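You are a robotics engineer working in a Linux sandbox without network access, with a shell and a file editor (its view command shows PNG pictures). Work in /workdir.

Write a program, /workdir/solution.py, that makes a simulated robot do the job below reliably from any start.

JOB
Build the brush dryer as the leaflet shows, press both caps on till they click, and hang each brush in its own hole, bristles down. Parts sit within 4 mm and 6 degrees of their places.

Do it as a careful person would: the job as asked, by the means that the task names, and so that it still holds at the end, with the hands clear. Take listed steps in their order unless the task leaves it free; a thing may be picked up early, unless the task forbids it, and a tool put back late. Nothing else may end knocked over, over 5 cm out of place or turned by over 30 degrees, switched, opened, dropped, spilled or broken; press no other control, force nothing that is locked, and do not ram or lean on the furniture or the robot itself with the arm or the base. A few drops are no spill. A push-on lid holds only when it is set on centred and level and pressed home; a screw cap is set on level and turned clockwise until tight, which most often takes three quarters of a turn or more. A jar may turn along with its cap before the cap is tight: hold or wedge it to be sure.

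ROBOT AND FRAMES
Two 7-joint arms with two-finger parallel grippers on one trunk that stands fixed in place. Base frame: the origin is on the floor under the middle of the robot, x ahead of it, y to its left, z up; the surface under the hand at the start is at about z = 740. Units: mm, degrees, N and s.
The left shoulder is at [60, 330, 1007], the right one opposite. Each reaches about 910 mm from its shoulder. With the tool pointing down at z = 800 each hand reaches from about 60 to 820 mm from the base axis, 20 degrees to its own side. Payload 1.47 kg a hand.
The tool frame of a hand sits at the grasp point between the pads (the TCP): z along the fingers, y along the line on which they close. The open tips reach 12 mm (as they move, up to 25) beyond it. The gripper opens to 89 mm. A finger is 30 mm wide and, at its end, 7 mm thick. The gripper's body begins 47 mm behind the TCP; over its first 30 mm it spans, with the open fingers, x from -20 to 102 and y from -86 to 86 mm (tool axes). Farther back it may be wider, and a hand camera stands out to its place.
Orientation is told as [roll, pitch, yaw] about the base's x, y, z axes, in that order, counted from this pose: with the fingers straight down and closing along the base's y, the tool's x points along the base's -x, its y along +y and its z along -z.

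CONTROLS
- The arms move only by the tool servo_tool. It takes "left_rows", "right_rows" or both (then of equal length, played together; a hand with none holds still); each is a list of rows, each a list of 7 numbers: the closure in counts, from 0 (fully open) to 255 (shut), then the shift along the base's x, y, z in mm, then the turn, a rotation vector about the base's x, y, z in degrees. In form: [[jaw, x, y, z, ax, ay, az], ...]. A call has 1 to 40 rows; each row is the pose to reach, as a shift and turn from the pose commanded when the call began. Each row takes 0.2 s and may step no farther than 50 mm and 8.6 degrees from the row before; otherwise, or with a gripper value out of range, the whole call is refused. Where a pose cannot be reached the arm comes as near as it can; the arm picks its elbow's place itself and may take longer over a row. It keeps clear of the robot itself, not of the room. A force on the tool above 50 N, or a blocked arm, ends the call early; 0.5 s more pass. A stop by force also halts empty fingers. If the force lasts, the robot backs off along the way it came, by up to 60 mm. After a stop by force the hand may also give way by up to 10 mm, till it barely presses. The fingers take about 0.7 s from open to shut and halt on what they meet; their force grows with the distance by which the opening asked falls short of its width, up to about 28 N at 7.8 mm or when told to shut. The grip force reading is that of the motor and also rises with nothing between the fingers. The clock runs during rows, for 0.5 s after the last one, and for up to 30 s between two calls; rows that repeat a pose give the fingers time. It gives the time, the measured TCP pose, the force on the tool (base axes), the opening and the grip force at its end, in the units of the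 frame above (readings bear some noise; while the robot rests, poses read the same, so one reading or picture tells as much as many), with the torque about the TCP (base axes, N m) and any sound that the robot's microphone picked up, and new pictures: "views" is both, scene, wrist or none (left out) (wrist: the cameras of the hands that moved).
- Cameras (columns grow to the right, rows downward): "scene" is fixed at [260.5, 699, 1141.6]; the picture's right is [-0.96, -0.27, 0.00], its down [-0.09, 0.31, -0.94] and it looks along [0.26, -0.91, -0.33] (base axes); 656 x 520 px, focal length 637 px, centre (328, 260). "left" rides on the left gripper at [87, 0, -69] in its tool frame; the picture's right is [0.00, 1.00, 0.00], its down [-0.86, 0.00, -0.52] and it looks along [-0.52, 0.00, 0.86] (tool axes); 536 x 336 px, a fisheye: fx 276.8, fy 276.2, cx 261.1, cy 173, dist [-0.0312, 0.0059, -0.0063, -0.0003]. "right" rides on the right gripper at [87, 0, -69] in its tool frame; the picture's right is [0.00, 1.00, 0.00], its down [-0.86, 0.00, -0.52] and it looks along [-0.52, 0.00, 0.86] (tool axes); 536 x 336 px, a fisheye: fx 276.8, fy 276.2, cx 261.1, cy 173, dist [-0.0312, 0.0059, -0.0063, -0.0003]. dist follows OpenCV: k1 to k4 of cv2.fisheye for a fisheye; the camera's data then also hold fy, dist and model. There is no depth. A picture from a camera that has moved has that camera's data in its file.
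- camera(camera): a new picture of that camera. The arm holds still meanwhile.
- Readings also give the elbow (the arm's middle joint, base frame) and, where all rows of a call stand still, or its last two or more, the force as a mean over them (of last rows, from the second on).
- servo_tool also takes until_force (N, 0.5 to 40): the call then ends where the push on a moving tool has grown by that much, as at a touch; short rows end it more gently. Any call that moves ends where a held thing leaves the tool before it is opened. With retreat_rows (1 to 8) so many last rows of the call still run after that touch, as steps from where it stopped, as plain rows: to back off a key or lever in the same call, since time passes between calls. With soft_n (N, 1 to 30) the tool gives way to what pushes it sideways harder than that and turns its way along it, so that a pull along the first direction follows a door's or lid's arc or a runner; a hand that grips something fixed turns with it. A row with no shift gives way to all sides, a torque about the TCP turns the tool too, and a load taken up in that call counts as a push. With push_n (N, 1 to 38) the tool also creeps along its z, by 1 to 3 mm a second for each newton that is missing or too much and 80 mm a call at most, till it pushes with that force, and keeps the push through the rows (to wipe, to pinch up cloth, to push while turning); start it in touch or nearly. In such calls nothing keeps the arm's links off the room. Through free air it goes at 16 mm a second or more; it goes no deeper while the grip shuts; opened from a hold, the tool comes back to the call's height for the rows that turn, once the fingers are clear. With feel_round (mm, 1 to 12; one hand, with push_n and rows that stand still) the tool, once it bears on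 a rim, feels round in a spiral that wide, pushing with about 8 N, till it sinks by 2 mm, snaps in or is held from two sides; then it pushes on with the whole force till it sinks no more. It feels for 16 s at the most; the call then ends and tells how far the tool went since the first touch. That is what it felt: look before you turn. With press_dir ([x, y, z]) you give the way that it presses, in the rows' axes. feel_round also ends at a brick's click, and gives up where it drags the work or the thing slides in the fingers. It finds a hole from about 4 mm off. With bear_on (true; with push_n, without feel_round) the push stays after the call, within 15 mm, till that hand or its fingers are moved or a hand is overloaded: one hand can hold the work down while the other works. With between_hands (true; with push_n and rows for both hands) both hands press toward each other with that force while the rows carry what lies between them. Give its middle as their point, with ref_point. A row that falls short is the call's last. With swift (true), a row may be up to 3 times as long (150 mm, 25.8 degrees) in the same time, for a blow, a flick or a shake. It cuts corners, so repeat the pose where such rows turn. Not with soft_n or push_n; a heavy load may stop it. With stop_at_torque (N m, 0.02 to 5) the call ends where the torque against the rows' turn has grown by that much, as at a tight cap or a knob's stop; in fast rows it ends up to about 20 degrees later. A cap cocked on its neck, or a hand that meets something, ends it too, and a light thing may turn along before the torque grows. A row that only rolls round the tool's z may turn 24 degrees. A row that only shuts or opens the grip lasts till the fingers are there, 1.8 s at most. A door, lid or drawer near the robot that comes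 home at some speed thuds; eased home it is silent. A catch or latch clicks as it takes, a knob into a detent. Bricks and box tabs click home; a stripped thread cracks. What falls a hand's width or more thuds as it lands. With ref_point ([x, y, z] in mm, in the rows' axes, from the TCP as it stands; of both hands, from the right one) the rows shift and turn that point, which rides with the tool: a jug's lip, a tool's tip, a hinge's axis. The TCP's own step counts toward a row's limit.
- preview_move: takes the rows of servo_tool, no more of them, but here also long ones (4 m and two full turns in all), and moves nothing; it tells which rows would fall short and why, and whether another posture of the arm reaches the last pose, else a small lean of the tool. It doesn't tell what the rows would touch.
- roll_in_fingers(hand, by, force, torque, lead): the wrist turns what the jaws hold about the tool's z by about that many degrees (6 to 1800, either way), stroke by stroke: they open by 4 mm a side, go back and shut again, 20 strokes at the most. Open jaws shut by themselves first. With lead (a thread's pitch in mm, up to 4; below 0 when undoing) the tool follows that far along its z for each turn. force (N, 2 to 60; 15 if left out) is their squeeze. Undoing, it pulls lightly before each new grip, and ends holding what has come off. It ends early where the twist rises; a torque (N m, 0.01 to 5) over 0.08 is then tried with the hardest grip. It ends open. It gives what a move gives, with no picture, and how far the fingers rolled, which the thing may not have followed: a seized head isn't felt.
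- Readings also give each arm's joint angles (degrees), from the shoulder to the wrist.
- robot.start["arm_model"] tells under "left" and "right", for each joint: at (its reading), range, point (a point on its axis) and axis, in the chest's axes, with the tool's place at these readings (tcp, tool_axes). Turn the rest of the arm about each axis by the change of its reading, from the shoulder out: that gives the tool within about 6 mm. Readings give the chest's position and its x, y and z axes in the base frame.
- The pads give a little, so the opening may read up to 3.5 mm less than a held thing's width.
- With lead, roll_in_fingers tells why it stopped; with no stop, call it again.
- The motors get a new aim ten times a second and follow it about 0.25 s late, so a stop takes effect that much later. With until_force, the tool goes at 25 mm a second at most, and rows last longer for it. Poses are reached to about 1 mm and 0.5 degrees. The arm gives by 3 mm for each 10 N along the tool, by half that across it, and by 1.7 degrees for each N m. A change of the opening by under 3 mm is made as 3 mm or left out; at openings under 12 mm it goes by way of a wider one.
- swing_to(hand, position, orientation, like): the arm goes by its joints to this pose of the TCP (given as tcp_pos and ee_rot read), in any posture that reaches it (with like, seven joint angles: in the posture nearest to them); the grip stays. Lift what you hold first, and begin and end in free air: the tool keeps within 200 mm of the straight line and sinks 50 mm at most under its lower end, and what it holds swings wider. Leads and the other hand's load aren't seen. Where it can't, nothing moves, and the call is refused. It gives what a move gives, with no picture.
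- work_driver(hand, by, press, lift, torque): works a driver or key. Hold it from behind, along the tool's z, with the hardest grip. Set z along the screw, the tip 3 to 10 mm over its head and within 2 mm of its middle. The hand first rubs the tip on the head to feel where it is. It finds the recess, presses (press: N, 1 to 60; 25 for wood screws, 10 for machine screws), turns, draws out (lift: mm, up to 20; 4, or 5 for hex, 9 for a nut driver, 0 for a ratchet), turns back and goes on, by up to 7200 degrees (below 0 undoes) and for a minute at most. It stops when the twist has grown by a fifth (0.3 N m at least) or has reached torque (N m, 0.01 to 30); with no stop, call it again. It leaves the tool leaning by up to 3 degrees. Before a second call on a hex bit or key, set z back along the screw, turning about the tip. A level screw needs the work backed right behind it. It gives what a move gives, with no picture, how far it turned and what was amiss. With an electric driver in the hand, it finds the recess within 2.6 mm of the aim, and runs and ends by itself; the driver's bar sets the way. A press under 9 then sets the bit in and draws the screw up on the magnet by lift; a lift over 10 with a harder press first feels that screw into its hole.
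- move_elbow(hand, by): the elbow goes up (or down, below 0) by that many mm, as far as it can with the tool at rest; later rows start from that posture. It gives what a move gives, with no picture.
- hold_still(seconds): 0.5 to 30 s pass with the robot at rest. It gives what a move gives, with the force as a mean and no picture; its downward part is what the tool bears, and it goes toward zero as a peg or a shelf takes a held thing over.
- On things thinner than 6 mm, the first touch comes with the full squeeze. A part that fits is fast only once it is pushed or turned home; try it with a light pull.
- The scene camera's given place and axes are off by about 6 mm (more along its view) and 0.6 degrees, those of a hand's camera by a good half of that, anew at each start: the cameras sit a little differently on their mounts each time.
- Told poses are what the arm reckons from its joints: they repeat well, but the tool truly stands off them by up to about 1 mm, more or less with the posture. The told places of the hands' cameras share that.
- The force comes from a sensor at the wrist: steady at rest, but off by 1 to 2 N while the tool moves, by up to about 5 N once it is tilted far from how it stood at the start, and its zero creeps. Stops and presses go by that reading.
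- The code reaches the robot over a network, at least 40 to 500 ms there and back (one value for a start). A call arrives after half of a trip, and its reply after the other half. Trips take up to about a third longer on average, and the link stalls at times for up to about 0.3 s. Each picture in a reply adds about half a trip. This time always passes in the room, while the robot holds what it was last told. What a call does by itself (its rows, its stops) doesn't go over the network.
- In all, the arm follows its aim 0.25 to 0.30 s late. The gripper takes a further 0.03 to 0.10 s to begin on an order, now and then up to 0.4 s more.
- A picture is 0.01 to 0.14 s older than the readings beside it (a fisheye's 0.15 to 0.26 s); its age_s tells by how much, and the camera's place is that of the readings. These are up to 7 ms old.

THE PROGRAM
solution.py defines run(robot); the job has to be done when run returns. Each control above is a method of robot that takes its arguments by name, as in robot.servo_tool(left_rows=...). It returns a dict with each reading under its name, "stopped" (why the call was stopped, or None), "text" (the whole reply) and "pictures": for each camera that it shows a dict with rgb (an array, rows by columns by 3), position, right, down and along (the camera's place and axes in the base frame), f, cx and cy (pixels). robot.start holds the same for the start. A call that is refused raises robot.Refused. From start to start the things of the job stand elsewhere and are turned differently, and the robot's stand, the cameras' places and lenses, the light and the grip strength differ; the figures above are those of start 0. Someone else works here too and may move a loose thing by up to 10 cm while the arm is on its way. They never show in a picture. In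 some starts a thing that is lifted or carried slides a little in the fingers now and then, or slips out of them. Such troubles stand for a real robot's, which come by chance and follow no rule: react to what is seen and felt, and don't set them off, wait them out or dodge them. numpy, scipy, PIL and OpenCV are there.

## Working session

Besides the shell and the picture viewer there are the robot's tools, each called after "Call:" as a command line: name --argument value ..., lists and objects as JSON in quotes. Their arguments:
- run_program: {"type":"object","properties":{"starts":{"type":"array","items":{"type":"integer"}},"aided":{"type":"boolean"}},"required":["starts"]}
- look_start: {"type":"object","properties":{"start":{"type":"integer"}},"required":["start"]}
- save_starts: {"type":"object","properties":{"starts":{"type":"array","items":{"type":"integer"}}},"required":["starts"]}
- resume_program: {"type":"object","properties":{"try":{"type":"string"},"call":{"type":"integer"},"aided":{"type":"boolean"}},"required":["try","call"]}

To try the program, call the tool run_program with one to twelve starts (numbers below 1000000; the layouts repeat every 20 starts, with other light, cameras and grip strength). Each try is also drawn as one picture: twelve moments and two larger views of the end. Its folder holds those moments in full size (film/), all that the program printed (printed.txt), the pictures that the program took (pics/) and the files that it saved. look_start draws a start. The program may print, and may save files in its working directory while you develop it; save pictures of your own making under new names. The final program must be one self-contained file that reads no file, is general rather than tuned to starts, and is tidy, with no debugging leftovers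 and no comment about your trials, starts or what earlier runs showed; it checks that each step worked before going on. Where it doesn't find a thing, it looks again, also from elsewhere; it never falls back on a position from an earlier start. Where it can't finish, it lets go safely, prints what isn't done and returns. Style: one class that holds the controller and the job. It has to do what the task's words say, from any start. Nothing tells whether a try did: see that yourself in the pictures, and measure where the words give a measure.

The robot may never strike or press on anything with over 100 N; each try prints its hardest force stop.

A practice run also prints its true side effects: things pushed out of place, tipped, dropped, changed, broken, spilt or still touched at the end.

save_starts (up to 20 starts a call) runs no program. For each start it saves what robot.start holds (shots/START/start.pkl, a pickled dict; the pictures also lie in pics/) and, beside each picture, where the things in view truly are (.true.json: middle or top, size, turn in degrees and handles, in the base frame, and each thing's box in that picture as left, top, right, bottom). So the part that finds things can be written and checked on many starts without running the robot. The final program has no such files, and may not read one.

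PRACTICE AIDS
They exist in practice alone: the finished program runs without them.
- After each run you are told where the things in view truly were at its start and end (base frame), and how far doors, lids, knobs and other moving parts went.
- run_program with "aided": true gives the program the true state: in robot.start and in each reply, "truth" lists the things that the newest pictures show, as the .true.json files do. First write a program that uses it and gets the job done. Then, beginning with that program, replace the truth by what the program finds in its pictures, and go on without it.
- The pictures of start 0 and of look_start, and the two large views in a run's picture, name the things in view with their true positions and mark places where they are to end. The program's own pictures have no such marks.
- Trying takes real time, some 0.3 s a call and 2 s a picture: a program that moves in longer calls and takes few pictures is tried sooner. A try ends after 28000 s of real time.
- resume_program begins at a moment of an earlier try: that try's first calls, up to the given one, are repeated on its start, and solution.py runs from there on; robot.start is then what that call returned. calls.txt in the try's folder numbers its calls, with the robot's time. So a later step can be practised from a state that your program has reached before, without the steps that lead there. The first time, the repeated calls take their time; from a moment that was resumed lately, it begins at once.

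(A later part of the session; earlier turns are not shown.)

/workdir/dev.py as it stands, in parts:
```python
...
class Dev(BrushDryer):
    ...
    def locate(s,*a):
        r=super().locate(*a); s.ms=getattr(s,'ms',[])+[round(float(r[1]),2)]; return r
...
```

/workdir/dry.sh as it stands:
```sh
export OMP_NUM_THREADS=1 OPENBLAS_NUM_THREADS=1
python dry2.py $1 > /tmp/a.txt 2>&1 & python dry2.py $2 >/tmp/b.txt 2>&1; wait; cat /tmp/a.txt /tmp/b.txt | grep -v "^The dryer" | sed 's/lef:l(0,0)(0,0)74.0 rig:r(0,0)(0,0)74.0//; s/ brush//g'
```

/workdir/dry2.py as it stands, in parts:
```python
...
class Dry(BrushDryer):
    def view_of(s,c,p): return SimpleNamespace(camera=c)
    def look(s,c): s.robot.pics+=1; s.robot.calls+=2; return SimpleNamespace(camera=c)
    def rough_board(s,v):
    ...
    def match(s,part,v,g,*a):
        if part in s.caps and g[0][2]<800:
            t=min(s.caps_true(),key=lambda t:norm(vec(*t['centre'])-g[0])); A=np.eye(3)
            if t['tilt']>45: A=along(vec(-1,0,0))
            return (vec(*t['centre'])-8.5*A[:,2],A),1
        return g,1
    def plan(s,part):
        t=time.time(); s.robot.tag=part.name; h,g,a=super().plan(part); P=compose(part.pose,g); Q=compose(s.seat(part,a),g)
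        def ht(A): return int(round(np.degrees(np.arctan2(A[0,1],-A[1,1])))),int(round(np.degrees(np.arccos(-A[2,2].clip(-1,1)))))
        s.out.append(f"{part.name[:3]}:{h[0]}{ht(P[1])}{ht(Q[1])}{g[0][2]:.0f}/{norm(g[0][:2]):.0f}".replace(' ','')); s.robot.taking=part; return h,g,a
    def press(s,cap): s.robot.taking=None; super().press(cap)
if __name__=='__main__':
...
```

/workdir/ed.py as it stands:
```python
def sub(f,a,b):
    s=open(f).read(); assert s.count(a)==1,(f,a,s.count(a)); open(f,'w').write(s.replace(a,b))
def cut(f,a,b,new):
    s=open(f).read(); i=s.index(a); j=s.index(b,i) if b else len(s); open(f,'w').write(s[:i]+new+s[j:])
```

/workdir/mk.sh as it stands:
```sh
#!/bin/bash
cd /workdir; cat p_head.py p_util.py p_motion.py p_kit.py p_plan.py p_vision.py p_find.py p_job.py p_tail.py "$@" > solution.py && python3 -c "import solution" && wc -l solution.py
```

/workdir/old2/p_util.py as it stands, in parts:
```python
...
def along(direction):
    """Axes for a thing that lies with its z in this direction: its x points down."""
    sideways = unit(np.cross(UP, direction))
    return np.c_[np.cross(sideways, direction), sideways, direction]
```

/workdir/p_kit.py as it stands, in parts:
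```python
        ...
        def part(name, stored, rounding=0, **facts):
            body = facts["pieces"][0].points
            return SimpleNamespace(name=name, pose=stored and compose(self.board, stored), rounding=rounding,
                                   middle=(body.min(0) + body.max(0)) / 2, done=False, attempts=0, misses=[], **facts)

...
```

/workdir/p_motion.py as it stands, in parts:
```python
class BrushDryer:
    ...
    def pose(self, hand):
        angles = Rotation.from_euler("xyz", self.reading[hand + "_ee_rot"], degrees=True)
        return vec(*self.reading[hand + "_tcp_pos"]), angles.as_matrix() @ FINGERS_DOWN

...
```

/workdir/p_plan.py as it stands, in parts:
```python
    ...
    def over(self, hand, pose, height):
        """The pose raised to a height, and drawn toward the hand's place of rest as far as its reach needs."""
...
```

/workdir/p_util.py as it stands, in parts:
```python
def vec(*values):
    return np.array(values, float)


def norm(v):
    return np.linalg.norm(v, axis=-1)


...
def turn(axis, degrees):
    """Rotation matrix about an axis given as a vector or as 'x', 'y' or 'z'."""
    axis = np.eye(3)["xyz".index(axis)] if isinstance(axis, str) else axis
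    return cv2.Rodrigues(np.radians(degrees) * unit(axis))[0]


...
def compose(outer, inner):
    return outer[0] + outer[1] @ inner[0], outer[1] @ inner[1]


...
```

```bash
cd /workdir
python3 - <<'E'
from ed import *
sub('dry2.py','A=along(vec(-1,0,0))','A=turn("y",-90)')
cut('dry2.py','    def plan(s,part):','    def press','''    def locate(s,part,v,g): return s.match(part,v,g)
    def plan(s,part,*a):
        s.robot.tag=part.name; r=super().plan(part,*a); h,g=r.hand,r.grip; P=compose(part.pose,g); Q=compose(r.target,g)
        def ht(A): return int(round(np.degrees(np.arctan2(A[0,1],-A[1,1])))),int(round(np.degrees(np.arccos(-A[2,2].clip(-1,1)))))
        s.out.append(f"{part.name[:3]}:{h[0]}{ht(P[1])}{ht(Q[1])}{g[0][2]:.0f}/{norm(g[0][:2]):.0f}p{r.play}".replace(' ','').replace('p11','')); s.robot.taking=part; return r
    def inspect(s): s.robot.tag='inspect'; super().inspect()
''')
sub('dry2.py',"return SimpleNamespace(camera=c)\n    def rough","return SimpleNamespace(camera=c,told=s.pose(c))\n    def rough")
E
timeout 570 bash dry.sh "0 1 2 3 4 5 6 7 8 9" "10 11 12 13 14 15 16 17 18 19" | grep -v "^   " ; grep -h "p5" /tmp/a.txt /tmp/b.txt
```

```text
0 [518. -55.] elbow y -292 (inspect) dq 4 (teal) margin 4 j7 (yellow) clear 6 (right cap) top 1006 (teal) calls 432 pics 64 cpu 18
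1 [468. -55.] elbow y -365 (left cap) dq 5 (right cap) margin 4 j7 (yellow) clear 7 (rail) top 1006 (teal) calls 434 pics 64 cpu 18
2 [568.  45.] elbow y -457 (start) dq 6 (left cap) margin 4 j7 (left cap) clear 8 (rail) top 989 (teal) calls 457 pics 64 cpu 19
3 [568.  -5.] elbow y -491 (start) dq 4 (purple) margin 8 j7 (yellow) clear 8 (rail) top 988 (teal) calls 443 pics 64 cpu 19
4 [468. -55.] elbow y -432 (start) dq 5 (teal) margin 4 j7 (yellow) clear 7 (rail) top 1006 (teal) calls 432 pics 64 cpu 19
5 [ 618. -105.] elbow y -239 (yellow) dq 8 (left cap) margin 3 j7 (yellow) clear 9 (rail) top 987 (teal) calls 452 pics 64 cpu 19
6 [518.  45.] elbow y -479 (start) dq 4 (purple) margin 11 j7 (yellow) clear 9 (rail) top 988 (teal) calls 440 pics 64 cpu 19
7 [418.  95.] elbow y -482 (start) dq 5 (purple) margin 7 j7 (black) clear 7 (rail) top 1009 (teal) calls 428 pics 64 cpu 19
8 [518. -55.] elbow y -432 (start) dq 4 (right cap) margin 4 j7 (yellow) clear 9 (rail) top 1006 (teal) calls 432 pics 64 cpu 19
9 [568.  45.] elbow y -476 (start) dq 6 (left cap) margin 4 j7 (left cap) clear 8 (rail) top 989 (teal) calls 452 pics 64 cpu 19
10 [568.  -5.] elbow y -436 (start) dq 4 (purple) margin 8 j7 (yellow) clear 8 (rail) top 988 (teal) calls 445 pics 64 cpu 18
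11 [468. -55.] elbow y -428 (start) dq 5 (teal) margin 4 j7 (yellow) clear 7 (rail) top 1006 (teal) calls 432 pics 64 cpu 18
12 [518. -55.] elbow y -400 (start) dq 4 (teal) margin 4 j7 (yellow) clear 9 (rail) top 1006 (teal) calls 437 pics 64 cpu 18
13 [518.  95.] elbow y -496 (start) dq 4 (left cap) margin 9 j7 (black) clear 9 (rail) top 989 (teal) calls 431 pics 64 cpu 18
14 [468. -55.] elbow y -319 (left cap) dq 5 (teal) margin 4 j7 (yellow) clear 7 (rail) top 1006 (teal) calls 431 pics 64 cpu 18
15 [468.  -5.] elbow y -474 (start) dq 5 (teal) margin 7 j7 (yellow) clear 7 (rail) top 1006 (teal) calls 442 pics 64 cpu 19
16 [518.  45.] elbow y -497 (start) dq 4 (purple) margin 11 j7 (yellow) clear 9 (rail) top 988 (teal) calls 443 pics 64 cpu 20
17 [468.  -5.] elbow y -450 (start) dq 5 (teal) margin 7 j7 (yellow) clear 7 (rail) top 1006 (teal) calls 439 pics 64 cpu 19
18 [468.  -5.] elbow y -447 (start) dq 7 (right cap) margin 4 j7 (right cap) clear 7 (rail) top 1006 (teal) calls 444 pics 64 cpu 19
19 [568.  45.] elbow y -469 (start) dq 4 (purple) margin 12 j7 (yellow) clear 8 (rail) top 989 (teal) calls 443 pics 64 cpu 18
```

```bash
cd /workdir && (cat x3.py; echo "SEED=1; LIMIT=1; CHANCE=dict(brush=.45); NOBRUSH=False") > xa.py; ./mk.sh dev.py xa.py
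```

```text
1211 solution.py
```

Call:
run_program --starts '[140,141,142,143,145,147,151,153,156,158]' --aided true

```text
start 140: the program ran to its end; ended at 854 s after 612 calls; force stops 0; side effects: none; picture: runs/033_start140/film.png
truly, at the start (base frame, mm): brush rail middle [480.0, -55.0, 765.0], turned -90.0 degrees; square post middle [414.0, 30.0, 802.0], turned -90.0 degrees; square post middle [414.0, -140.0, 802.0], turned -90.0 degrees; pink blush brush middle [500.0, -262.0, 769.0], turned -90.0 degrees; black buffing brush middle [503.0, 196.0, 768.0], turned -90.0 degrees; teal contour brush middle [502.0, 112.0, 767.0], turned -90.0 degrees; red concealer brush middle [505.0, -304.0, 766.0], turned -90.0 degrees; purple blending brush middle [504.0, 154.0, 765.0], turned -90.0 degrees; yellow liner brush middle [508.0, -220.0, 764.0], turned -90.0 degrees; post cap middle [395.0, 151.0, 756.0], turned 178.0 degrees; post cap middle [421.0, -187.0, 756.0], turned -95.0 degrees; green work board middle [518.0, -55.0, 756.0], turned -90.0 degrees; dryer foot middle [573.0, -55.0, 761.0], turned -90.0 degrees
truly, at the end (base frame, mm): brush rail middle [573.0, -55.0, 845.0], turned -90.0 degrees; square post middle [573.0, 62.0, 808.0], turned -90.0 degrees; square post middle [573.0, -174.0, 808.0], turned -90.0 degrees; pink blush brush middle [572.0, 32.0, 866.0], turned -148.0 degrees; black buffing brush middle [573.0, -3.0, 869.0], turned -61.0 degrees; teal contour brush middle [572.0, -38.0, 868.0], turned -67.0 degrees; red concealer brush middle [573.0, -73.0, 870.0], turned -96.0 degrees; purple blending brush middle [573.0, -108.0, 870.0], turned -161.0 degrees; yellow liner brush middle [573.0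, -143.0, 873.0], turned -125.0 degrees; post cap middle [573.0, 62.0, 861.0], turned 178.0 degrees; post cap middle [573.0, -174.0, 861.0], turned -75.0 degrees
pink brush: DROP from [ -32. -208.  139.]
  lies [(array([ -18., -207.,   21.]), -90.0, 90)] found
RATTLE black brush 17
purple brush: DROP from [-32. 209. 216.]
  lies [(array([-14., 208.,  17.]), -89.0, 90)] found
The dryer is built and all brushes hang in it.
t 854.3 calls 612 pecks {}

start 141: the program ran to its end; ended at 970 s after 688 calls; force stops 0; side effects: none; picture: runs/033_start141/film.png
truly, at the start (base frame, mm): brush rail middle [430.0, -55.0, 765.0], turned -90.0 degrees; square post middle [364.0, 30.0, 802.0], turned -90.0 degrees; square post middle [364.0, -140.0, 802.0], turned -90.0 degrees; pink blush brush middle [450.0, -262.0, 769.0], turned -90.0 degrees; black buffing brush middle [453.0, 196.0, 768.0], turned -90.0 degrees; teal contour brush middle [452.0, 112.0, 767.0], turned -90.0 degrees; red concealer brush middle [455.0, -304.0, 766.0], turned -90.0 degrees; purple blending brush middle [454.0, 154.0, 765.0], turned -90.0 degrees; yellow liner brush middle [458.0, -220.0, 764.0], turned -90.0 degrees; post cap middle [289.0, -122.0, 749.0], turned 106.0 degrees; post cap middle [282.0, -167.0, 749.0], turned 150.0 degrees; dryer foot middle [523.0, -55.0, 761.0], turned -90.0 degrees; green work board middle [468.0, -55.0, 756.0], turned -90.0 degrees; dryer leaflet middle [736.0, -29.0, 873.0], turned -87.0 degrees
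truly, at the end (base frame, mm): brush rail middle [523.0, -55.0, 845.0], turned -90.0 degrees; square post middle [523.0, 63.0, 808.0], turned -90.0 degrees; square post middle [523.0, -173.0, 808.0], turned -90.0 degrees; pink blush brush middle [523.0, 32.0, 866.0], turned -148.0 degrees; black buffing brush middle [523.0, -2.0, 869.0], turned -59.0 degrees; teal contour brush middle [523.0, -37.0, 868.0], turned 172.0 degrees; red concealer brush middle [522.0, -72.0, 870.0], turned -96.0 degrees; purple blending brush middle [522.0, -108.0, 870.0], turned -96.0 degrees; yellow liner brush middle [523.0, -142.0, 873.0], turned -126.0 degrees; post cap middle [523.0, 63.0, 861.0], turned 109.0 degrees; post cap middle [523.0, -173.0, 861.0], turned 149.0 degrees
black brush: DROP from [-33. 250.  60.]
  lies [(array([-15., 249.,  20.]), -90.0, 90)] found
RATTLE black brush 32
teal brush: DROP from [-15.   5. 192.]
  lies [(array([-120.,  -19.,    9.]), -107.0, 90)] found
red brush: DROP from [-24. -87. 160.]
  lies [(array([ 12., -92.,  70.]), -97.0, 30)] found
The dryer is built and all brushes hang in it.
t 969.8 calls 688 pecks {'right post': 2}

start 142: the program ran to its end; ended at 696 s after 379 calls; force stops 0; side effects: none; picture: runs/033_start142/film.png
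truly, at the start (base frame, mm): brush rail middle [530.0, 45.0, 765.0], turned -90.0 degrees; square post middle [464.0, 130.0, 802.0], turned -90.0 degrees; square post middle [464.0, -40.0, 802.0], turned -90.0 degrees; pink blush brush middle [550.0, -162.0, 769.0], turned -90.0 degrees; black buffing brush middle [553.0, 296.0, 768.0], turned -90.0 degrees; teal contour brush middle [552.0, 212.0, 767.0], turned -90.0 degrees; red concealer brush middle [555.0, -204.0, 766.0], turned -90.0 degrees; purple blending brush middle [554.0, 254.0, 765.0], turned -90.0 degrees; yellow liner brush middle [558.0, -120.0, 764.0], turned -90.0 degrees; post cap middle [404.0, -124.0, 749.0], turned -84.0 degrees; post cap middle [409.0, 244.0, 749.0], turned 92.0 degrees; green work board middle [568.0, 45.0, 756.0], turned -90.0 degrees; dryer foot middle [623.0, 45.0, 761.0], turned -90.0 degrees
truly, at the end (base frame, mm): brush rail middle [622.0, 45.0, 845.0], turned -90.0 degrees; square post middle [622.0, 163.0, 808.0], turned -90.0 degrees; square post middle [622.0, -73.0, 808.0], turned -90.0 degrees; pink blush brush middle [550.0, -162.0, 769.0], turned -90.0 degrees; black buffing brush middle [553.0, 296.0, 768.0], turned -90.0 degrees; teal contour brush middle [552.0, 212.0, 767.0], turned -90.0 degrees; red concealer brush middle [555.0, -204.0, 766.0], turned -90.0 degrees; purple blending brush middle [554.0, 254.0, 765.0], turned -90.0 degrees; yellow liner brush middle [558.0, -120.0, 764.0], turned -90.0 degrees; post cap middle [404.0, -124.0, 749.0], turned -84.0 degrees; post cap middle [409.0, 244.0, 749.0], turned 92.0 degrees
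left cap: it is not where it was
left cap: it is not where it was
left cap: it is not where it was
left cap: it is not where it was
left cap: it is not where it was
left cap: it is not where it was
left cap: it is not where it was
left cap: it is not where it was
Not done: left cap, right cap, pink brush, black brush, teal brush, red brush, purple brush, yellow brush
t 695.9 calls 379 pecks {}

start 143: the program ran to its end; ended at 1380 s after 833 calls; force stops 0; side effects: none; picture: runs/033_start143/film.png
truly, at the start (base frame, mm): brush rail middle [530.0, -5.0, 765.0], turned -90.0 degrees; square post middle [464.0, 80.0, 802.0], turned -90.0 degrees; square post middle [464.0, -90.0, 802.0], turned -90.0 degrees; pink blush brush middle [550.0, -212.0, 769.0], turned -90.0 degrees; black buffing brush middle [553.0, 246.0, 768.0], turned -90.0 degrees; teal contour brush middle [552.0, 162.0, 767.0], turned -90.0 degrees; red concealer brush middle [555.0, -254.0, 766.0], turned -90.0 degrees; purple blending brush middle [554.0, 204.0, 765.0], turned -90.0 degrees; yellow liner brush middle [558.0, -170.0, 764.0], turned -90.0 degrees; post cap middle [549.0, 318.0, 749.0], turned -1.0 degrees; post cap middle [528.0, -311.0, 749.0], turned -175.0 degrees; green work board middle [568.0, -5.0, 756.0], turned -90.0 degrees; dryer foot middle [623.0, -5.0, 761.0], turned -90.0 degrees
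truly, at the end (base frame, mm): brush rail middle [622.0, -4.0, 845.0], turned -90.0 degrees; square post middle [622.0, 114.0, 808.0], turned -90.0 degrees; square post middle [622.0, -122.0, 808.0], turned -90.0 degrees; pink blush brush middle [622.0, 84.0, 866.0], turned -59.0 degrees; black buffing brush middle [622.0, 48.0, 869.0], turned 172.0 degrees; teal contour brush middle [622.0, 14.0, 868.0], turned 57.0 degrees; red concealer brush middle [622.0, -21.0, 870.0], turned -150.0 degrees; purple blending brush middle [571.0, 116.0, 755.0], turned 2.0 degrees; yellow liner brush middle [623.0, -92.0, 873.0], turned -126.0 degrees; post cap middle [622.0, 114.0, 861.0], turned 1.0 degrees; post cap middle [622.0, -122.0, 861.0], turned -173.0 degrees
pink brush: DROP from [ -32. -208.  140.]
  lies [(array([ -16., -207.,   21.]), -90.0, 90)] found
teal brush: DROP from [-31. 166. 219.]
  lies [(array([-17., 136.,  15.]), -85.0, 83)] found
red brush: DROP from [ -34. -131.  137.]
  lies [(array([  54., -149.,   12.]), -114.0, 94)] found
purple brush: DROP from [-25.  21. 188.]
  lies [(array([  3., 121.,   7.]), 2.0, 90)] found
LAY DOWN purple brush
purple brush: no hand can take it as it lies
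LAY DOWN purple brush
purple brush: no hand can take it as it lies
LAY DOWN purple brush
purple brush: no hand can take it as it lies
LAY DOWN purple brush
purple brush: no hand can take it as it lies
LAY DOWN purple brush
purple brush: no hand can take it as it lies
LAY DOWN purple brush
purple brush: no hand can take it as it lies
LAY DOWN purple brush
purple brush: no hand can take it as it lies
Not done: purple brush
t 1380.3 calls 833 pecks {}

start 145: the program ran to its end; ended at 1151 s after 636 calls; force stops 0; side effects: none; picture: runs/033_start145/film.png
truly, at the start (base frame, mm): brush rail middle [580.0, -105.0, 765.0], turned -90.0 degrees; square post middle [514.0, -20.0, 802.0], turned -90.0 degrees; square post middle [514.0, -190.0, 802.0], turned -90.0 degrees; pink blush brush middle [600.0, -312.0, 769.0], turned -90.0 degrees; black buffing brush middle [603.0, 146.0, 768.0], turned -90.0 degrees; teal contour brush middle [602.0, 62.0, 767.0], turned -90.0 degrees; red concealer brush middle [605.0, -354.0, 766.0], turned -90.0 degrees; purple blending brush middle [604.0, 104.0, 765.0], turned -90.0 degrees; yellow liner brush middle [608.0, -270.0, 764.0], turned -90.0 degrees; post cap middle [453.0, -253.0, 749.0], turned -105.0 degrees; post cap middle [482.0, 66.0, 756.0], turned 40.0 degrees; green work board middle [618.0, -105.0, 756.0], turned -90.0 degrees; dryer foot middle [673.0, -105.0, 761.0], turned -90.0 degrees
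truly, at the end (base frame, mm): brush rail middle [673.0, -105.0, 845.0], turned -90.0 degrees; square post middle [673.0, 13.0, 808.0], turned -90.0 degrees; square post middle [674.0, -223.0, 808.0], turned -90.0 degrees; pink blush brush middle [672.0, -17.0, 866.0], turned -79.0 degrees; black buffing brush middle [673.0, -52.0, 869.0], turned -89.0 degrees; teal contour brush middle [672.0, -87.0, 868.0], turned -68.0 degrees; red concealer brush middle [674.0, -122.0, 870.0], turned -95.0 degrees; purple blending brush middle [674.0, -158.0, 870.0], turned 80.0 degrees; yellow liner brush middle [674.0, -192.0, 873.0], turned -127.0 degrees; post cap middle [674.0, -223.0, 861.0], turned -106.0 degrees; post cap middle [673.0, 13.0, 861.0], turned 41.0 degrees
pink brush: DROP from [ 54.  88. 196.]
  lies [(array([ 54.,  88., 118.]), -79.0, 0)] found
purple brush: DROP from [-38. 142. 207.]
  lies [(array([ -2., 146.,  10.]), 87.0, 87)] found
LAY DOWN purple brush
The dryer is built and all brushes hang in it.
t 1151.1 calls 636 pecks {'purple brush': 2}

start 147: the program ran to its end; ended at 969 s after 620 calls; force stops 0; side effects: none; picture: runs/033_start147/film.png
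truly, at the start (base frame, mm): brush rail middle [380.0, 95.0, 765.0], turned -90.0 degrees; square post middle [314.0, 180.0, 802.0], turned -90.0 degrees; square post middle [314.0, 10.0, 802.0], turned -90.0 degrees; pink blush brush middle [400.0, -112.0, 769.0], turned -90.0 degrees; black buffing brush middle [403.0, 346.0, 768.0], turned -90.0 degrees; teal contour brush middle [402.0, 262.0, 767.0], turned -90.0 degrees; red concealer brush middle [405.0, -154.0, 766.0], turned -90.0 degrees; purple blending brush middle [404.0, 304.0, 765.0], turned -90.0 degrees; yellow liner brush middle [408.0, -70.0, 764.0], turned -90.0 degrees; post cap middle [262.0, 110.0, 749.0], turned 108.0 degrees; post cap middle [252.0, 43.0, 749.0], turned 129.0 degrees; green work board middle [418.0, 95.0, 756.0], turned -90.0 degrees; dryer foot middle [473.0, 95.0, 761.0], turned -90.0 degrees; dryer leaflet middle [726.0, 48.0, 873.0], turned -94.0 degrees
truly, at the end (base frame, mm): brush rail middle [473.0, 96.0, 845.0], turned -90.0 degrees; square post middle [472.0, 214.0, 808.0], turned -90.0 degrees; square post middle [473.0, -22.0, 808.0], turned -90.0 degrees; pink blush brush middle [473.0, 183.0, 866.0], turned -153.0 degrees; black buffing brush middle [473.0, 148.0, 869.0], turned 33.0 degrees; teal contour brush middle [473.0, 113.0, 868.0], turned 76.0 degrees; red concealer brush middle [472.0, 79.0, 870.0], turned -117.0 degrees; purple blending brush middle [473.0, 44.0, 870.0], turned -96.0 degrees; yellow liner brush middle [473.0, 9.0, 873.0], turned -126.0 degrees; post cap middle [472.0, 214.0, 861.0], turned 108.0 degrees; post cap middle [473.0, -22.0, 861.0], turned 126.0 degrees
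RATTLE black brush 19
teal brush: DROP from [-16.   6. 210.]
  lies [(array([-109.,   36.,    9.]), -93.0, 90)] found
red brush: DROP from [-29. -97. 149.]
  lies [(array([-65., -35.,   8.]), -17.0, 90)] found
The dryer is built and all brushes hang in it.
t 969.0 calls 620 pecks {}

start 151: the program ran to its end; ended at 1188 s after 677 calls; force stops 0; side effects: none; picture: runs/033_start151/film.png
truly, at the start (base frame, mm): brush rail middle [430.0, -55.0, 765.0], turned -90.0 degrees; square post middle [364.0, 30.0, 802.0], turned -90.0 degrees; square post middle [364.0, -140.0, 802.0], turned -90.0 degrees; pink blush brush middle [450.0, -262.0, 769.0], turned -90.0 degrees; black buffing brush middle [453.0, 196.0, 768.0], turned -90.0 degrees; teal contour brush middle [452.0, 112.0, 767.0], turned -90.0 degrees; red concealer brush middle [455.0, -304.0, 766.0], turned -90.0 degrees; purple blending brush middle [454.0, 154.0, 765.0], turned -90.0 degrees; yellow liner brush middle [458.0, -220.0, 764.0], turned -90.0 degrees; post cap middle [455.0, 261.0, 749.0], turned 76.0 degrees; post cap middle [300.0, -48.0, 749.0], turned -136.0 degrees; green work board middle [468.0, -55.0, 756.0], turned -90.0 degrees; dryer foot middle [523.0, -55.0, 761.0], turned -90.0 degrees; dryer leaflet middle [755.0, -19.0, 873.0], turned -86.0 degrees
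truly, at the end (base frame, mm): brush rail middle [523.0, -55.0, 845.0], turned -90.0 degrees; square post middle [523.0, 63.0, 808.0], turned -89.0 degrees; square post middle [523.0, -173.0, 808.0], turned -90.0 degrees; pink blush brush middle [523.0, 33.0, 866.0], turned 102.0 degrees; black buffing brush middle [523.0, -2.0, 869.0], turned -136.0 degrees; teal contour brush middle [523.0, -37.0, 868.0], turned 51.0 degrees; red concealer brush middle [523.0, -72.0, 870.0], turned 14.0 degrees; purple blending brush middle [523.0, -108.0, 870.0], turned -96.0 degrees; yellow liner brush middle [523.0, -143.0, 873.0], turned -121.0 degrees; post cap middle [523.0, 63.0, 861.0], turned 78.0 degrees; post cap middle [523.0, -173.0, 861.0], turned -133.0 degrees
pink brush: DROP from [ -32. -207.  140.]
  lies [(array([ -19., -209.,   21.]), -89.0, 90)] found
black brush: DROP from [-33. 250.  60.]
  lies [(array([-17., 251.,  20.]), -91.0, 90)] found
RATTLE black brush 20
RATTLE red brush 36
The dryer is built and all brushes hang in it.
t 1187.5 calls 677 pecks {}

start 153: the program ran to its end; ended at 1305 s after 805 calls; force stops 0; side effects: none; picture: runs/033_start153/film.png
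truly, at the start (base frame, mm): brush rail middle [480.0, 95.0, 765.0], turned -90.0 degrees; square post middle [414.0, 180.0, 802.0], turned -90.0 degrees; square post middle [414.0, 10.0, 802.0], turned -90.0 degrees; pink blush brush middle [500.0, -112.0, 769.0], turned -90.0 degrees; black buffing brush middle [503.0, 346.0, 768.0], turned -90.0 degrees; teal contour brush middle [502.0, 262.0, 767.0], turned -90.0 degrees; red concealer brush middle [505.0, -154.0, 766.0], turned -90.0 degrees; purple blending brush middle [504.0, 304.0, 765.0], turned -90.0 degrees; yellow liner brush middle [508.0, -70.0, 764.0], turned -90.0 degrees; post cap middle [351.0, 170.0, 749.0], turned 117.0 degrees; post cap middle [348.0, 62.0, 749.0], turned 92.0 degrees; green work board middle [518.0, 95.0, 756.0], turned -90.0 degrees; dryer foot middle [573.0, 95.0, 761.0], turned -90.0 degrees; dryer leaflet middle [809.0, 121.0, 873.0], turned -99.0 degrees
truly, at the end (base frame, mm): brush rail middle [574.0, 94.0, 845.0], turned -90.0 degrees; square post middle [574.0, 213.0, 808.0], turned -90.0 degrees; square post middle [574.0, -24.0, 808.0], turned -90.0 degrees; pink blush brush middle [574.0, 182.0, 866.0], turned -57.0 degrees; black buffing brush middle [574.0, 147.0, 869.0], turned -64.0 degrees; teal contour brush middle [574.0, 112.0, 868.0], turned -85.0 degrees; red concealer brush middle [574.0, 78.0, 870.0], turned -34.0 degrees; purple blending brush middle [574.0, 42.0, 870.0], turned -96.0 degrees; yellow liner brush middle [573.0, 7.0, 873.0], turned -105.0 degrees; post cap middle [574.0, 213.0, 861.0], turned 120.0 degrees; post cap middle [574.0, -24.0, 861.0], turned 102.0 degrees
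right cap: the fingers missed it
pink brush: DROP from [-25.   2. 176.]
  lies [(array([  6., -88.,  19.]), -155.0, 81)] found
black brush: DROP from [ 55.  54. 189.]
  lies [(array([ 56.,  52., 121.]), -60.0, 0)] found
teal brush: DROP from [-33. 167.  59.]
  lies [(array([-17., 167.,  19.]), -90.0, 90)] found
red brush: DROP from [ -40. -200.   92.]
  lies [(array([ -21., -205.,   18.]), -91.0, 91)] found
The dryer is built and all brushes hang in it.
t 1304.4 calls 805 pecks {}

start 156: the program ran to its end; ended at 1096 s after 698 calls; force stops 0; side effects: none; picture: runs/033_start156/film.png
truly, at the start (base frame, mm): brush rail middle [480.0, 45.0, 765.0], turned -90.0 degrees; square post middle [414.0, 130.0, 802.0], turned -90.0 degrees; square post middle [414.0, -40.0, 802.0], turned -90.0 degrees; pink blush brush middle [500.0, -162.0, 769.0], turned -90.0 degrees; black buffing brush middle [503.0, 296.0, 768.0], turned -90.0 degrees; teal contour brush middle [502.0, 212.0, 767.0], turned -90.0 degrees; red concealer brush middle [505.0, -204.0, 766.0], turned -90.0 degrees; purple blending brush middle [504.0, 254.0, 765.0], turned -90.0 degrees; yellow liner brush middle [508.0, -120.0, 764.0], turned -90.0 degrees; post cap middle [388.0, -128.0, 756.0], turned 133.0 degrees; post cap middle [494.0, -300.0, 749.0], turned -117.0 degrees; green work board middle [518.0, 45.0, 756.0], turned -90.0 degrees; dryer foot middle [573.0, 45.0, 761.0], turned -90.0 degrees; dryer leaflet middle [819.0, 31.0, 873.0], turned -81.0 degrees
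truly, at the end (base frame, mm): brush rail middle [573.0, 44.0, 845.0], turned -90.0 degrees; square post middle [573.0, 162.0, 808.0], turned -90.0 degrees; square post middle [573.0, -74.0, 808.0], turned -90.0 degrees; pink blush brush middle [573.0, 131.0, 866.0], turned -169.0 degrees; black buffing brush middle [512.0, 79.0, 764.0], turned -66.0 degrees; teal contour brush middle [573.0, 62.0, 868.0], turned 120.0 degrees; red concealer brush middle [573.0, 27.0, 870.0], turned -12.0 degrees; purple blending brush middle [573.0, -9.0, 870.0], turned -42.0 degrees; yellow liner brush middle [573.0, -44.0, 873.0], turned -79.0 degrees; post cap middle [573.0, 162.0, 861.0], turned 132.0 degrees; post cap middle [573.0, -74.0, 861.0], turned -119.0 degrees
teal brush: DROP from [-28.  51. 210.]
  lies [(array([-68., 140.,   9.]), -131.0, 90)] found
red brush: DROP from [ 55. -18. 186.]
  lies [(array([ 54., -17., 123.]), 58.0, 2)] found
RATTLE purple brush 95
yellow brush: DROP from [ -41. -153.  137.]
  lies [(array([ -27., -164.,   16.]), -92.0, 83)] found
The dryer is built and all brushes hang in it.
t 1095.8 calls 698 pecks {}

start 158: the program ran to its end; ended at 1488 s after 852 calls; force stops 0; side effects: none; picture: runs/033_start158/film.png
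truly, at the start (base frame, mm): brush rail middle [430.0, -5.0, 765.0], turned -90.0 degrees; square post middle [364.0, 80.0, 802.0], turned -90.0 degrees; square post middle [364.0, -90.0, 802.0], turned -90.0 degrees; pink blush brush middle [450.0, -212.0, 769.0], turned -90.0 degrees; black buffing brush middle [453.0, 246.0, 768.0], turned -90.0 degrees; teal contour brush middle [452.0, 162.0, 767.0], turned -90.0 degrees; red concealer brush middle [455.0, -254.0, 766.0], turned -90.0 degrees; purple blending brush middle [454.0, 204.0, 765.0], turned -90.0 degrees; yellow liner brush middle [458.0, -170.0, 764.0], turned -90.0 degrees; post cap middle [335.0, 213.0, 756.0], turned 120.0 degrees; post cap middle [313.0, -207.0, 749.0], turned -90.0 degrees; green work board middle [468.0, -5.0, 756.0], turned -90.0 degrees; dryer foot middle [523.0, -5.0, 761.0], turned -90.0 degrees; dryer leaflet middle [741.0, 26.0, 873.0], turned -85.0 degrees
truly, at the end (base frame, mm): brush rail middle [523.0, -4.0, 845.0], turned -90.0 degrees; square post middle [523.0, 114.0, 808.0], turned -90.0 degrees; square post middle [523.0, -122.0, 808.0], turned -90.0 degrees; pink blush brush middle [523.0, 84.0, 866.0], turned 91.0 degrees; black buffing brush middle [523.0, 49.0, 869.0], turned 80.0 degrees; teal contour brush middle [523.0, 14.0, 868.0], turned 90.0 degrees; red concealer brush middle [523.0, -22.0, 870.0], turned -101.0 degrees; purple blending brush middle [523.0, -57.0, 870.0], turned 39.0 degrees; yellow liner brush middle [523.0, -92.0, 873.0], turned 150.0 degrees; post cap middle [523.0, 114.0, 861.0], turned 119.0 degrees; post cap middle [523.0, -122.0, 861.0], turned 142.0 degrees
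pink brush: DROP from [ -40. -135.  157.]
  lies [(array([ -16., -119.,   21.]), 65.0, 87)] found
LAY DOWN pink brush
black brush: DROP from [-42. 201. 143.]
  lies [(array([-28., 251.,  20.]), 91.0, 90)] found
teal brush: DROP from [-15.   5. 210.]
  lies [(array([-106.,  -17.,    9.]), -75.0, 90)] found
purple brush: DROP from [-40.  86. 200.]
  lies [(array([-16., 110.,  58.]), 46.0, 45)] found
yellow brush: DROP from [ -33. -166.   56.]
  lies [(array([ -12., -166.,   16.]), 90.0, 90)] found
The dryer is built and all brushes hang in it.
t 1488.2 calls 852 pecks {'pink brush': 2}
```

```bash
cd /workdir && cat p_head.py p_util.py p_motion.py
```

```text
"""Builds the brush dryer (posts, rail, caps) and hangs the six brushes in it.

Lengths are in mm, angles in degrees. A pose is a pair (point, rotation matrix). A part's own
frame has z up as the part sits in the finished dryer.
"""
from contextlib import suppress
from itertools import product
from types import SimpleNamespace

import cv2
import numpy as np
from scipy import ndimage
from scipy.spatial.transform import Rotation

UP = np.array([0.0, 0.0, 1.0])
FINGERS_DOWN = np.diag([-1.0, 1.0, -1.0])
SIDE = {"left": 1, "right": -1}
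OTHER = {"left": "right", "right": "left"}
TABLE_HEIGHT = 740
CAMERA_ON_HAND = np.array([87.0, 0.0, -69.0])
FULL_GAP, LOOKING_GAP = 88.8, 60
TAKING_PLAY, TIGHT_PLAY, LEAVING_PLAY = 11, 5, 7  # how much wider than a part the fingers open
STAND_OFF, LEVEL = 70, 88.5
ATTEMPTS = 8

# The kit, in the frame of its work board (origin in the middle of the top, x away from the robot).
BOARD_HALF, BOARD_THICKNESS = (140, 280), 8
FOOT_X, POST_Y, SOCKET_FLOOR, SOCKET_TOP = 55, 118, 6, 26
POST_LENGTH, RAIL_THICKNESS = 84, 14
FERRULE_STEP = 7  # how much thinner than its handle a ferrule is
BRUSHES = {  # handle diameter, length below the handle, y of the cradle, y of the hole
    "pink": (23, 70, -207, 87.5), "black": (21, 64, 251, 52.5), "teal": (19, 66, 167, 17.5),
    "red": (17, 61, -249, -17.5), "purple": (15, 62, 209, -52.5), "yellow": (13, 55, -165, -87.5)}

TINTS = {  # log red/green, log blue/green, log brightness
    "board": (-0.13, -0.10, -0.50), "shadow": (-0.10, -0.06, -1.00),
    "white": (0.02, -0.03, 0.00), "wood": (0.20, -0.35, -0.25),
    "pink": (0.44, 0.15, -0.25), "black": (0.01, 0.01, -1.05), "teal": (-0.63, -0.02, -0.65),
    "red": (0.78, 0.04, -0.75), "purple": (0.29, 0.54, -0.60), "yellow": (0.18, -0.84, -0.45)}

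# From where the left hand views the whole board: x, y, z, heading, tilt. The right hand mirrors it.
SURVEY = ((-20, 250, 230, 0, 20), (-40, 70, 240, -90, 0), (-40, 70, 180, 0, 0), (-40, 70, 240, 90, 0),
          (-40, 0, 230, 0, 25))

# How far off a guess may be: three shifts and three turns.
AT_REST = (4, 4, 0.3, 0.2, 0.2, 3)
IN_SEAT = (3, 3, 2, 2, 2, 2)
ANYHOW = (10, 10, 8, 8, 8, 8)
def vec(*values):
    return np.array(values, float)


def norm(v):
    return np.linalg.norm(v, axis=-1)


def unit(v):
    return v / (norm(v)[..., None] + 1e-12)


def turn(axis, degrees):
    """Rotation matrix about an axis given as a vector or as 'x', 'y' or 'z'."""
    axis = np.eye(3)["xyz".index(axis)] if isinstance(axis, str) else axis
    return cv2.Rodrigues(np.radians(degrees) * unit(axis))[0]


def turn_vector(rotation):
    return Rotation.from_matrix(rotation).as_rotvec(degrees=True)


def roll_pitch_yaw(axes):
    """The robot's three angles for these tool axes; also right where the tool is level."""
    rotation = axes @ FINGERS_DOWN
    roll = np.degrees(np.arctan2(rotation[2, 1], rotation[2, 2]))
    rest = rotation @ turn("x", -roll)
    return [float(roll), *np.degrees(np.arctan2([-rest[2, 0], -rest[0, 1]], [rest[2, 2], rest[1, 1]])).tolist()]


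def aim(heading, tilt=0.0):
    """Tool axes with the camera toward `heading`; tilt 0 points down, 90 is level, camera on top."""
    return turn("z", 180 + heading) @ turn("y", tilt) @ FINGERS_DOWN


def wrap(degrees, period=360.0):
    return (degrees + period / 2) % period - period / 2


def compose(outer, inner):
    return outer[0] + outer[1] @ inner[0], outer[1] @ inner[1]


def invert(pose):
    return -pose[1].T @ pose[0], pose[1].T


def place(pose, points):
    return points @ pose[1].T + pose[0]


def nudge(pose, change, frame, pivot):
    """The pose shifted and turned (about its point `pivot`) by six numbers given in the axes `frame`."""
    rotation = cv2.Rodrigues(np.radians(frame @ change[3:]))[0] @ pose[1]
    return place(pose, pivot) + frame @ change[:3] - rotation @ pivot, rotation


def backed(pose, by=STAND_OFF):
    return pose[0] - by * pose[1][:, 2], pose[1]


def is_level(axes):
    return axes[2, 2] > -0.4


def upright(x=0.0, y=0.0, z=0.0):
    return vec(x, y, z), np.eye(3)


def lattice(*ranges):
    return np.array(list(product(*ranges)), float)


def lathe(*profile, y=0.0):
    """Points of a round body about z, from pairs of radius and height."""
    angles = np.arange(24) * np.pi / 12
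    return np.array([(r * np.cos(a), y + r * np.sin(a), z) for r, z in profile for a in angles])


def piece(points, material=None, hole=False):
    """A convex piece of a thing whose outline shows in pictures. Without a material any edge will do."""
    return SimpleNamespace(points=points, material=material, hole=hole)


def moved(pieces, pose):
    return [piece(place(pose, shape.points), shape.material, shape.hole) for shape in pieces]


def filled(block, spacing):
    """Points all through a block, which is given by its ranges along x, y and z."""
    return lattice(*(np.linspace(low, high, int(np.ceil(abs(high - low) / spacing)) + 1) for low, high in block))


def blobs(excess, merit):
    """Masks of the three best connected regions where this table is above zero."""
    labels, count = ndimage.label(excess > 0)
    merits = ndimage.labeled_comprehension(excess, labels, np.arange(count) + 1, merit, float, 0) if count else []
    return [labels == index + 1 for index in np.argsort(merits)[:-4:-1]]


def surest(fits):
    """The best of several fits, each a pose and how sure it is."""
    return max(fits, key=lambda fit: fit[1])


class BrushDryer:
    """Controller and job. A step that does not go as planned raises RuntimeError."""

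    def __init__(self, robot):
        self.robot = robot
        self.reading = dict(robot.start)
        self.jaw = {hand: 0 for hand in SIDE}
        self.goal = {hand: self.pose(hand) for hand in SIDE}
        self.mount = {camera: np.zeros(6) for camera in (*SIDE, "scene")}
        self.active = self.held = self.board = None
        self.caps_home = 0  # counted by ear: a cap snaps on and pops off
        self.parts = []

    # ------------------------------------------------------------------ kinematics

    def forward(self, hand, joints):
        """Tool pose, and each joint's point and axis, at these joint angles."""
        model = self.robot.start["arm_model"][hand]
        axes = unit(np.array(model["axis"], float))
        rotation, shift = np.eye(3), vec(*self.robot.start["chest position"])
        points, directions = [], []
        for point, axis, angle in zip(np.array(model["point"], float), axes, joints - np.array(model["at"])):
            points.append(rotation @ point + shift)
            directions.append(rotation @ axis)
            step = turn(axis, angle)
            shift = shift + rotation @ (point - step @ point)
            rotation = rotation @ step
        return (rotation @ vec(*model["tcp"]) + shift, rotation @ np.array(model["tool_axes"]).T,
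                np.array(points), np.array(directions))

    def posture(self, hand, point, axes):
        """Joint angles for a pose with the elbow up, or None if the arm cannot take it."""
        limits = np.array(self.robot.start["arm_model"][hand]["range"], float)
        low, high = limits[:, 0] + 4, limits[:, 1] - 4
        side = SIDE[hand]
        wrist = point - 247 * axes[:, 2]
        if -side * wrist[1] > max(wrist[0] - 40, 100):  # across the trunk
            return None
        swing = np.degrees(np.arctan2(330 - side * wrist[1], wrist[0] - 60))
        heading = np.degrees(np.arctan2(axes[0, 1], -axes[1, 1]))
        joints = vec(swing, 15, 0, 125, -120, 55, 130) if is_level(axes) else \
            vec(swing, 15, 0, 110, 0, 55, np.clip(wrap(heading + side * swing) * side, low[6], high[6]))
        for count in range(60):
            reached, reached_axes, points, directions = self.forward(hand, joints)
            error = np.r_[point - reached, 300 * np.radians(turn_vector(axes @ reached_axes.T))]
            jacobian = np.vstack([np.cross(directions, reached - points).T, 300 * directions.T])
            inverse = jacobian.T @ np.linalg.inv(jacobian @ jacobian.T + 200 * np.eye(6))
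            wish = np.maximum(low + 20 - joints, 0) - np.maximum(joints - high + 20, 0)
            wish[[0, 2]] += 0.25 * vec(swing - joints[0], -joints[2])
            change = np.degrees(inverse @ error) + (np.eye(7) - inverse @ jacobian) @ wish * 0.5 * (count < 45)
            joints = np.clip(joints + change * min(1.0, 12 / (np.abs(change).max() + 1e-9)), low, high)
        return joints if norm(error) < 1 and joints[3] > 25 else None

    # ------------------------------------------------------------------ motion

    def call(self, control, **arguments):
        try:
            reply = getattr(self.robot, control)(**arguments)
        except self.robot.Refused as refusal:
            raise RuntimeError(f"{control} was refused: {refusal}") from None
        self.reading.update(reply)
        self.caps_home += ("snap" in reply.get("text", "")) - ("pop" in reply.get("text", ""))
        return reply

    def pose(self, hand):
        angles = Rotation.from_euler("xyz", self.reading[hand + "_ee_rot"], degrees=True)
        return vec(*self.reading[hand + "_tcp_pos"]), angles.as_matrix() @ FINGERS_DOWN

    def gap(self, hand):
        return self.reading[hand + "_finger_gap"]

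    def play(self, hand, path, **options):
        """Follows a list of poses, one to a row. Tells whether a touch that was asked for ended it."""
        for first in range(0, len(path), 40):
            origin, axes = self.goal[hand]
            part = path[first:first + 40]
            rows = [[self.jaw[hand], *map(float, point - origin), *map(float, turn_vector(turned @ axes.T))]
                    for point, turned in part]
            stopped = self.call("servo_tool", **{hand + "_rows": rows}, **options)["stopped"]
            point, turned = self.pose(hand)
            end, end_axes = part[-1]
            if stopped and "as much as was asked" in stopped:
                way = unit(end - origin)
                self.goal[hand] = origin + way * ((point - origin) @ way), end_axes
                return True
            yields = "push_n" in options or "soft_n" in options
            short = "out of reach" in self.reading["text"] and norm(point - end) > 2.5
            astray = norm(point - end) > 30 or norm(turn_vector(turned @ end_axes.T)) > 3
            self.goal[hand] = (point, turned) if stopped or yields or short or astray else part[-1]
            if stopped or not yields and (short or astray):
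                raise RuntimeError(f"the {hand} hand did not arrive ({stopped or 'out of reach'})")
        return False

    def make_good(self, hand):
        """In free air: takes up what the hand stands off its goal, as it does after a hard push."""
        point, axes = self.goal[hand]
        if norm(self.pose(hand)[0] - point) > 1.8:
            self.goal[hand] = self.pose(hand)
            self.move(hand, point, axes)

    def move(self, hand, point=None, axes=None, step=40.0, gap=None, hold=0, **options):
        """Straight move, `step` mm to a row, then `hold` rows at rest."""
        origin, start = self.goal[hand]
        shift = np.zeros(3) if point is None else point - origin
        twist = np.zeros(3) if axes is None else turn_vector(axes @ start.T)
        if gap is not None:
            self.jaw[hand] = int(np.clip(255 * (1 - gap / FULL_GAP), 0, 255))
        count = int(np.ceil(max(norm(shift) / step, norm(twist) / 8, 1)))
        path = [(origin + shift * part, turn(twist, norm(twist) * part) @ start)
                for part in np.arange(1, count + 1) / count]
        return self.play(hand, path + path[-1:] * hold, **options)

    def shift(self, hand, by, **options):
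        return self.move(hand, self.goal[hand][0] + by, **options)

    def swings(self, hand, origin, pose, length=160, angle=30):
        """Splits a straight way into short swings: the tool's pose and the joint angles after each."""
        target = self.posture(hand, *pose)
        if target is None:
            raise RuntimeError(f"the {hand} hand cannot reach {pose[0].round()}")
        joints = vec(*self.reading[hand + "_joint angles"])
        count = int(np.ceil(max(norm(pose[0] - origin) / length, (np.abs(target - joints) / angle)[:6].max(),
                                abs(target - joints)[6] / (3 * angle))))
        steps = zip(np.linspace(origin, pose[0], count + 1)[1:-1], np.linspace(joints, target, count + 1)[1:-1])
        return [((point, self.forward(hand, like)[1]), like) for point, like in steps] + [(pose, target)]

    def travel(self, hand, pose):
        """Straight way through free air, in swings that keep the elbow up and the wrist unwound."""
        for (point, axes), like in self.swings(hand, self.goal[hand][0], pose):
            stopped = self.call("swing_to", hand=hand, position=point.tolist(), orientation=roll_pitch_yaw(axes),
                                like=like.tolist())["stopped"]
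            if stopped or norm(self.pose(hand)[0] - point) > 5:
                self.goal[hand] = self.pose(hand)
                raise RuntimeError(f"the {hand} hand did not arrive ({stopped or 'out of reach'})")
            self.goal[hand] = point, axes
```

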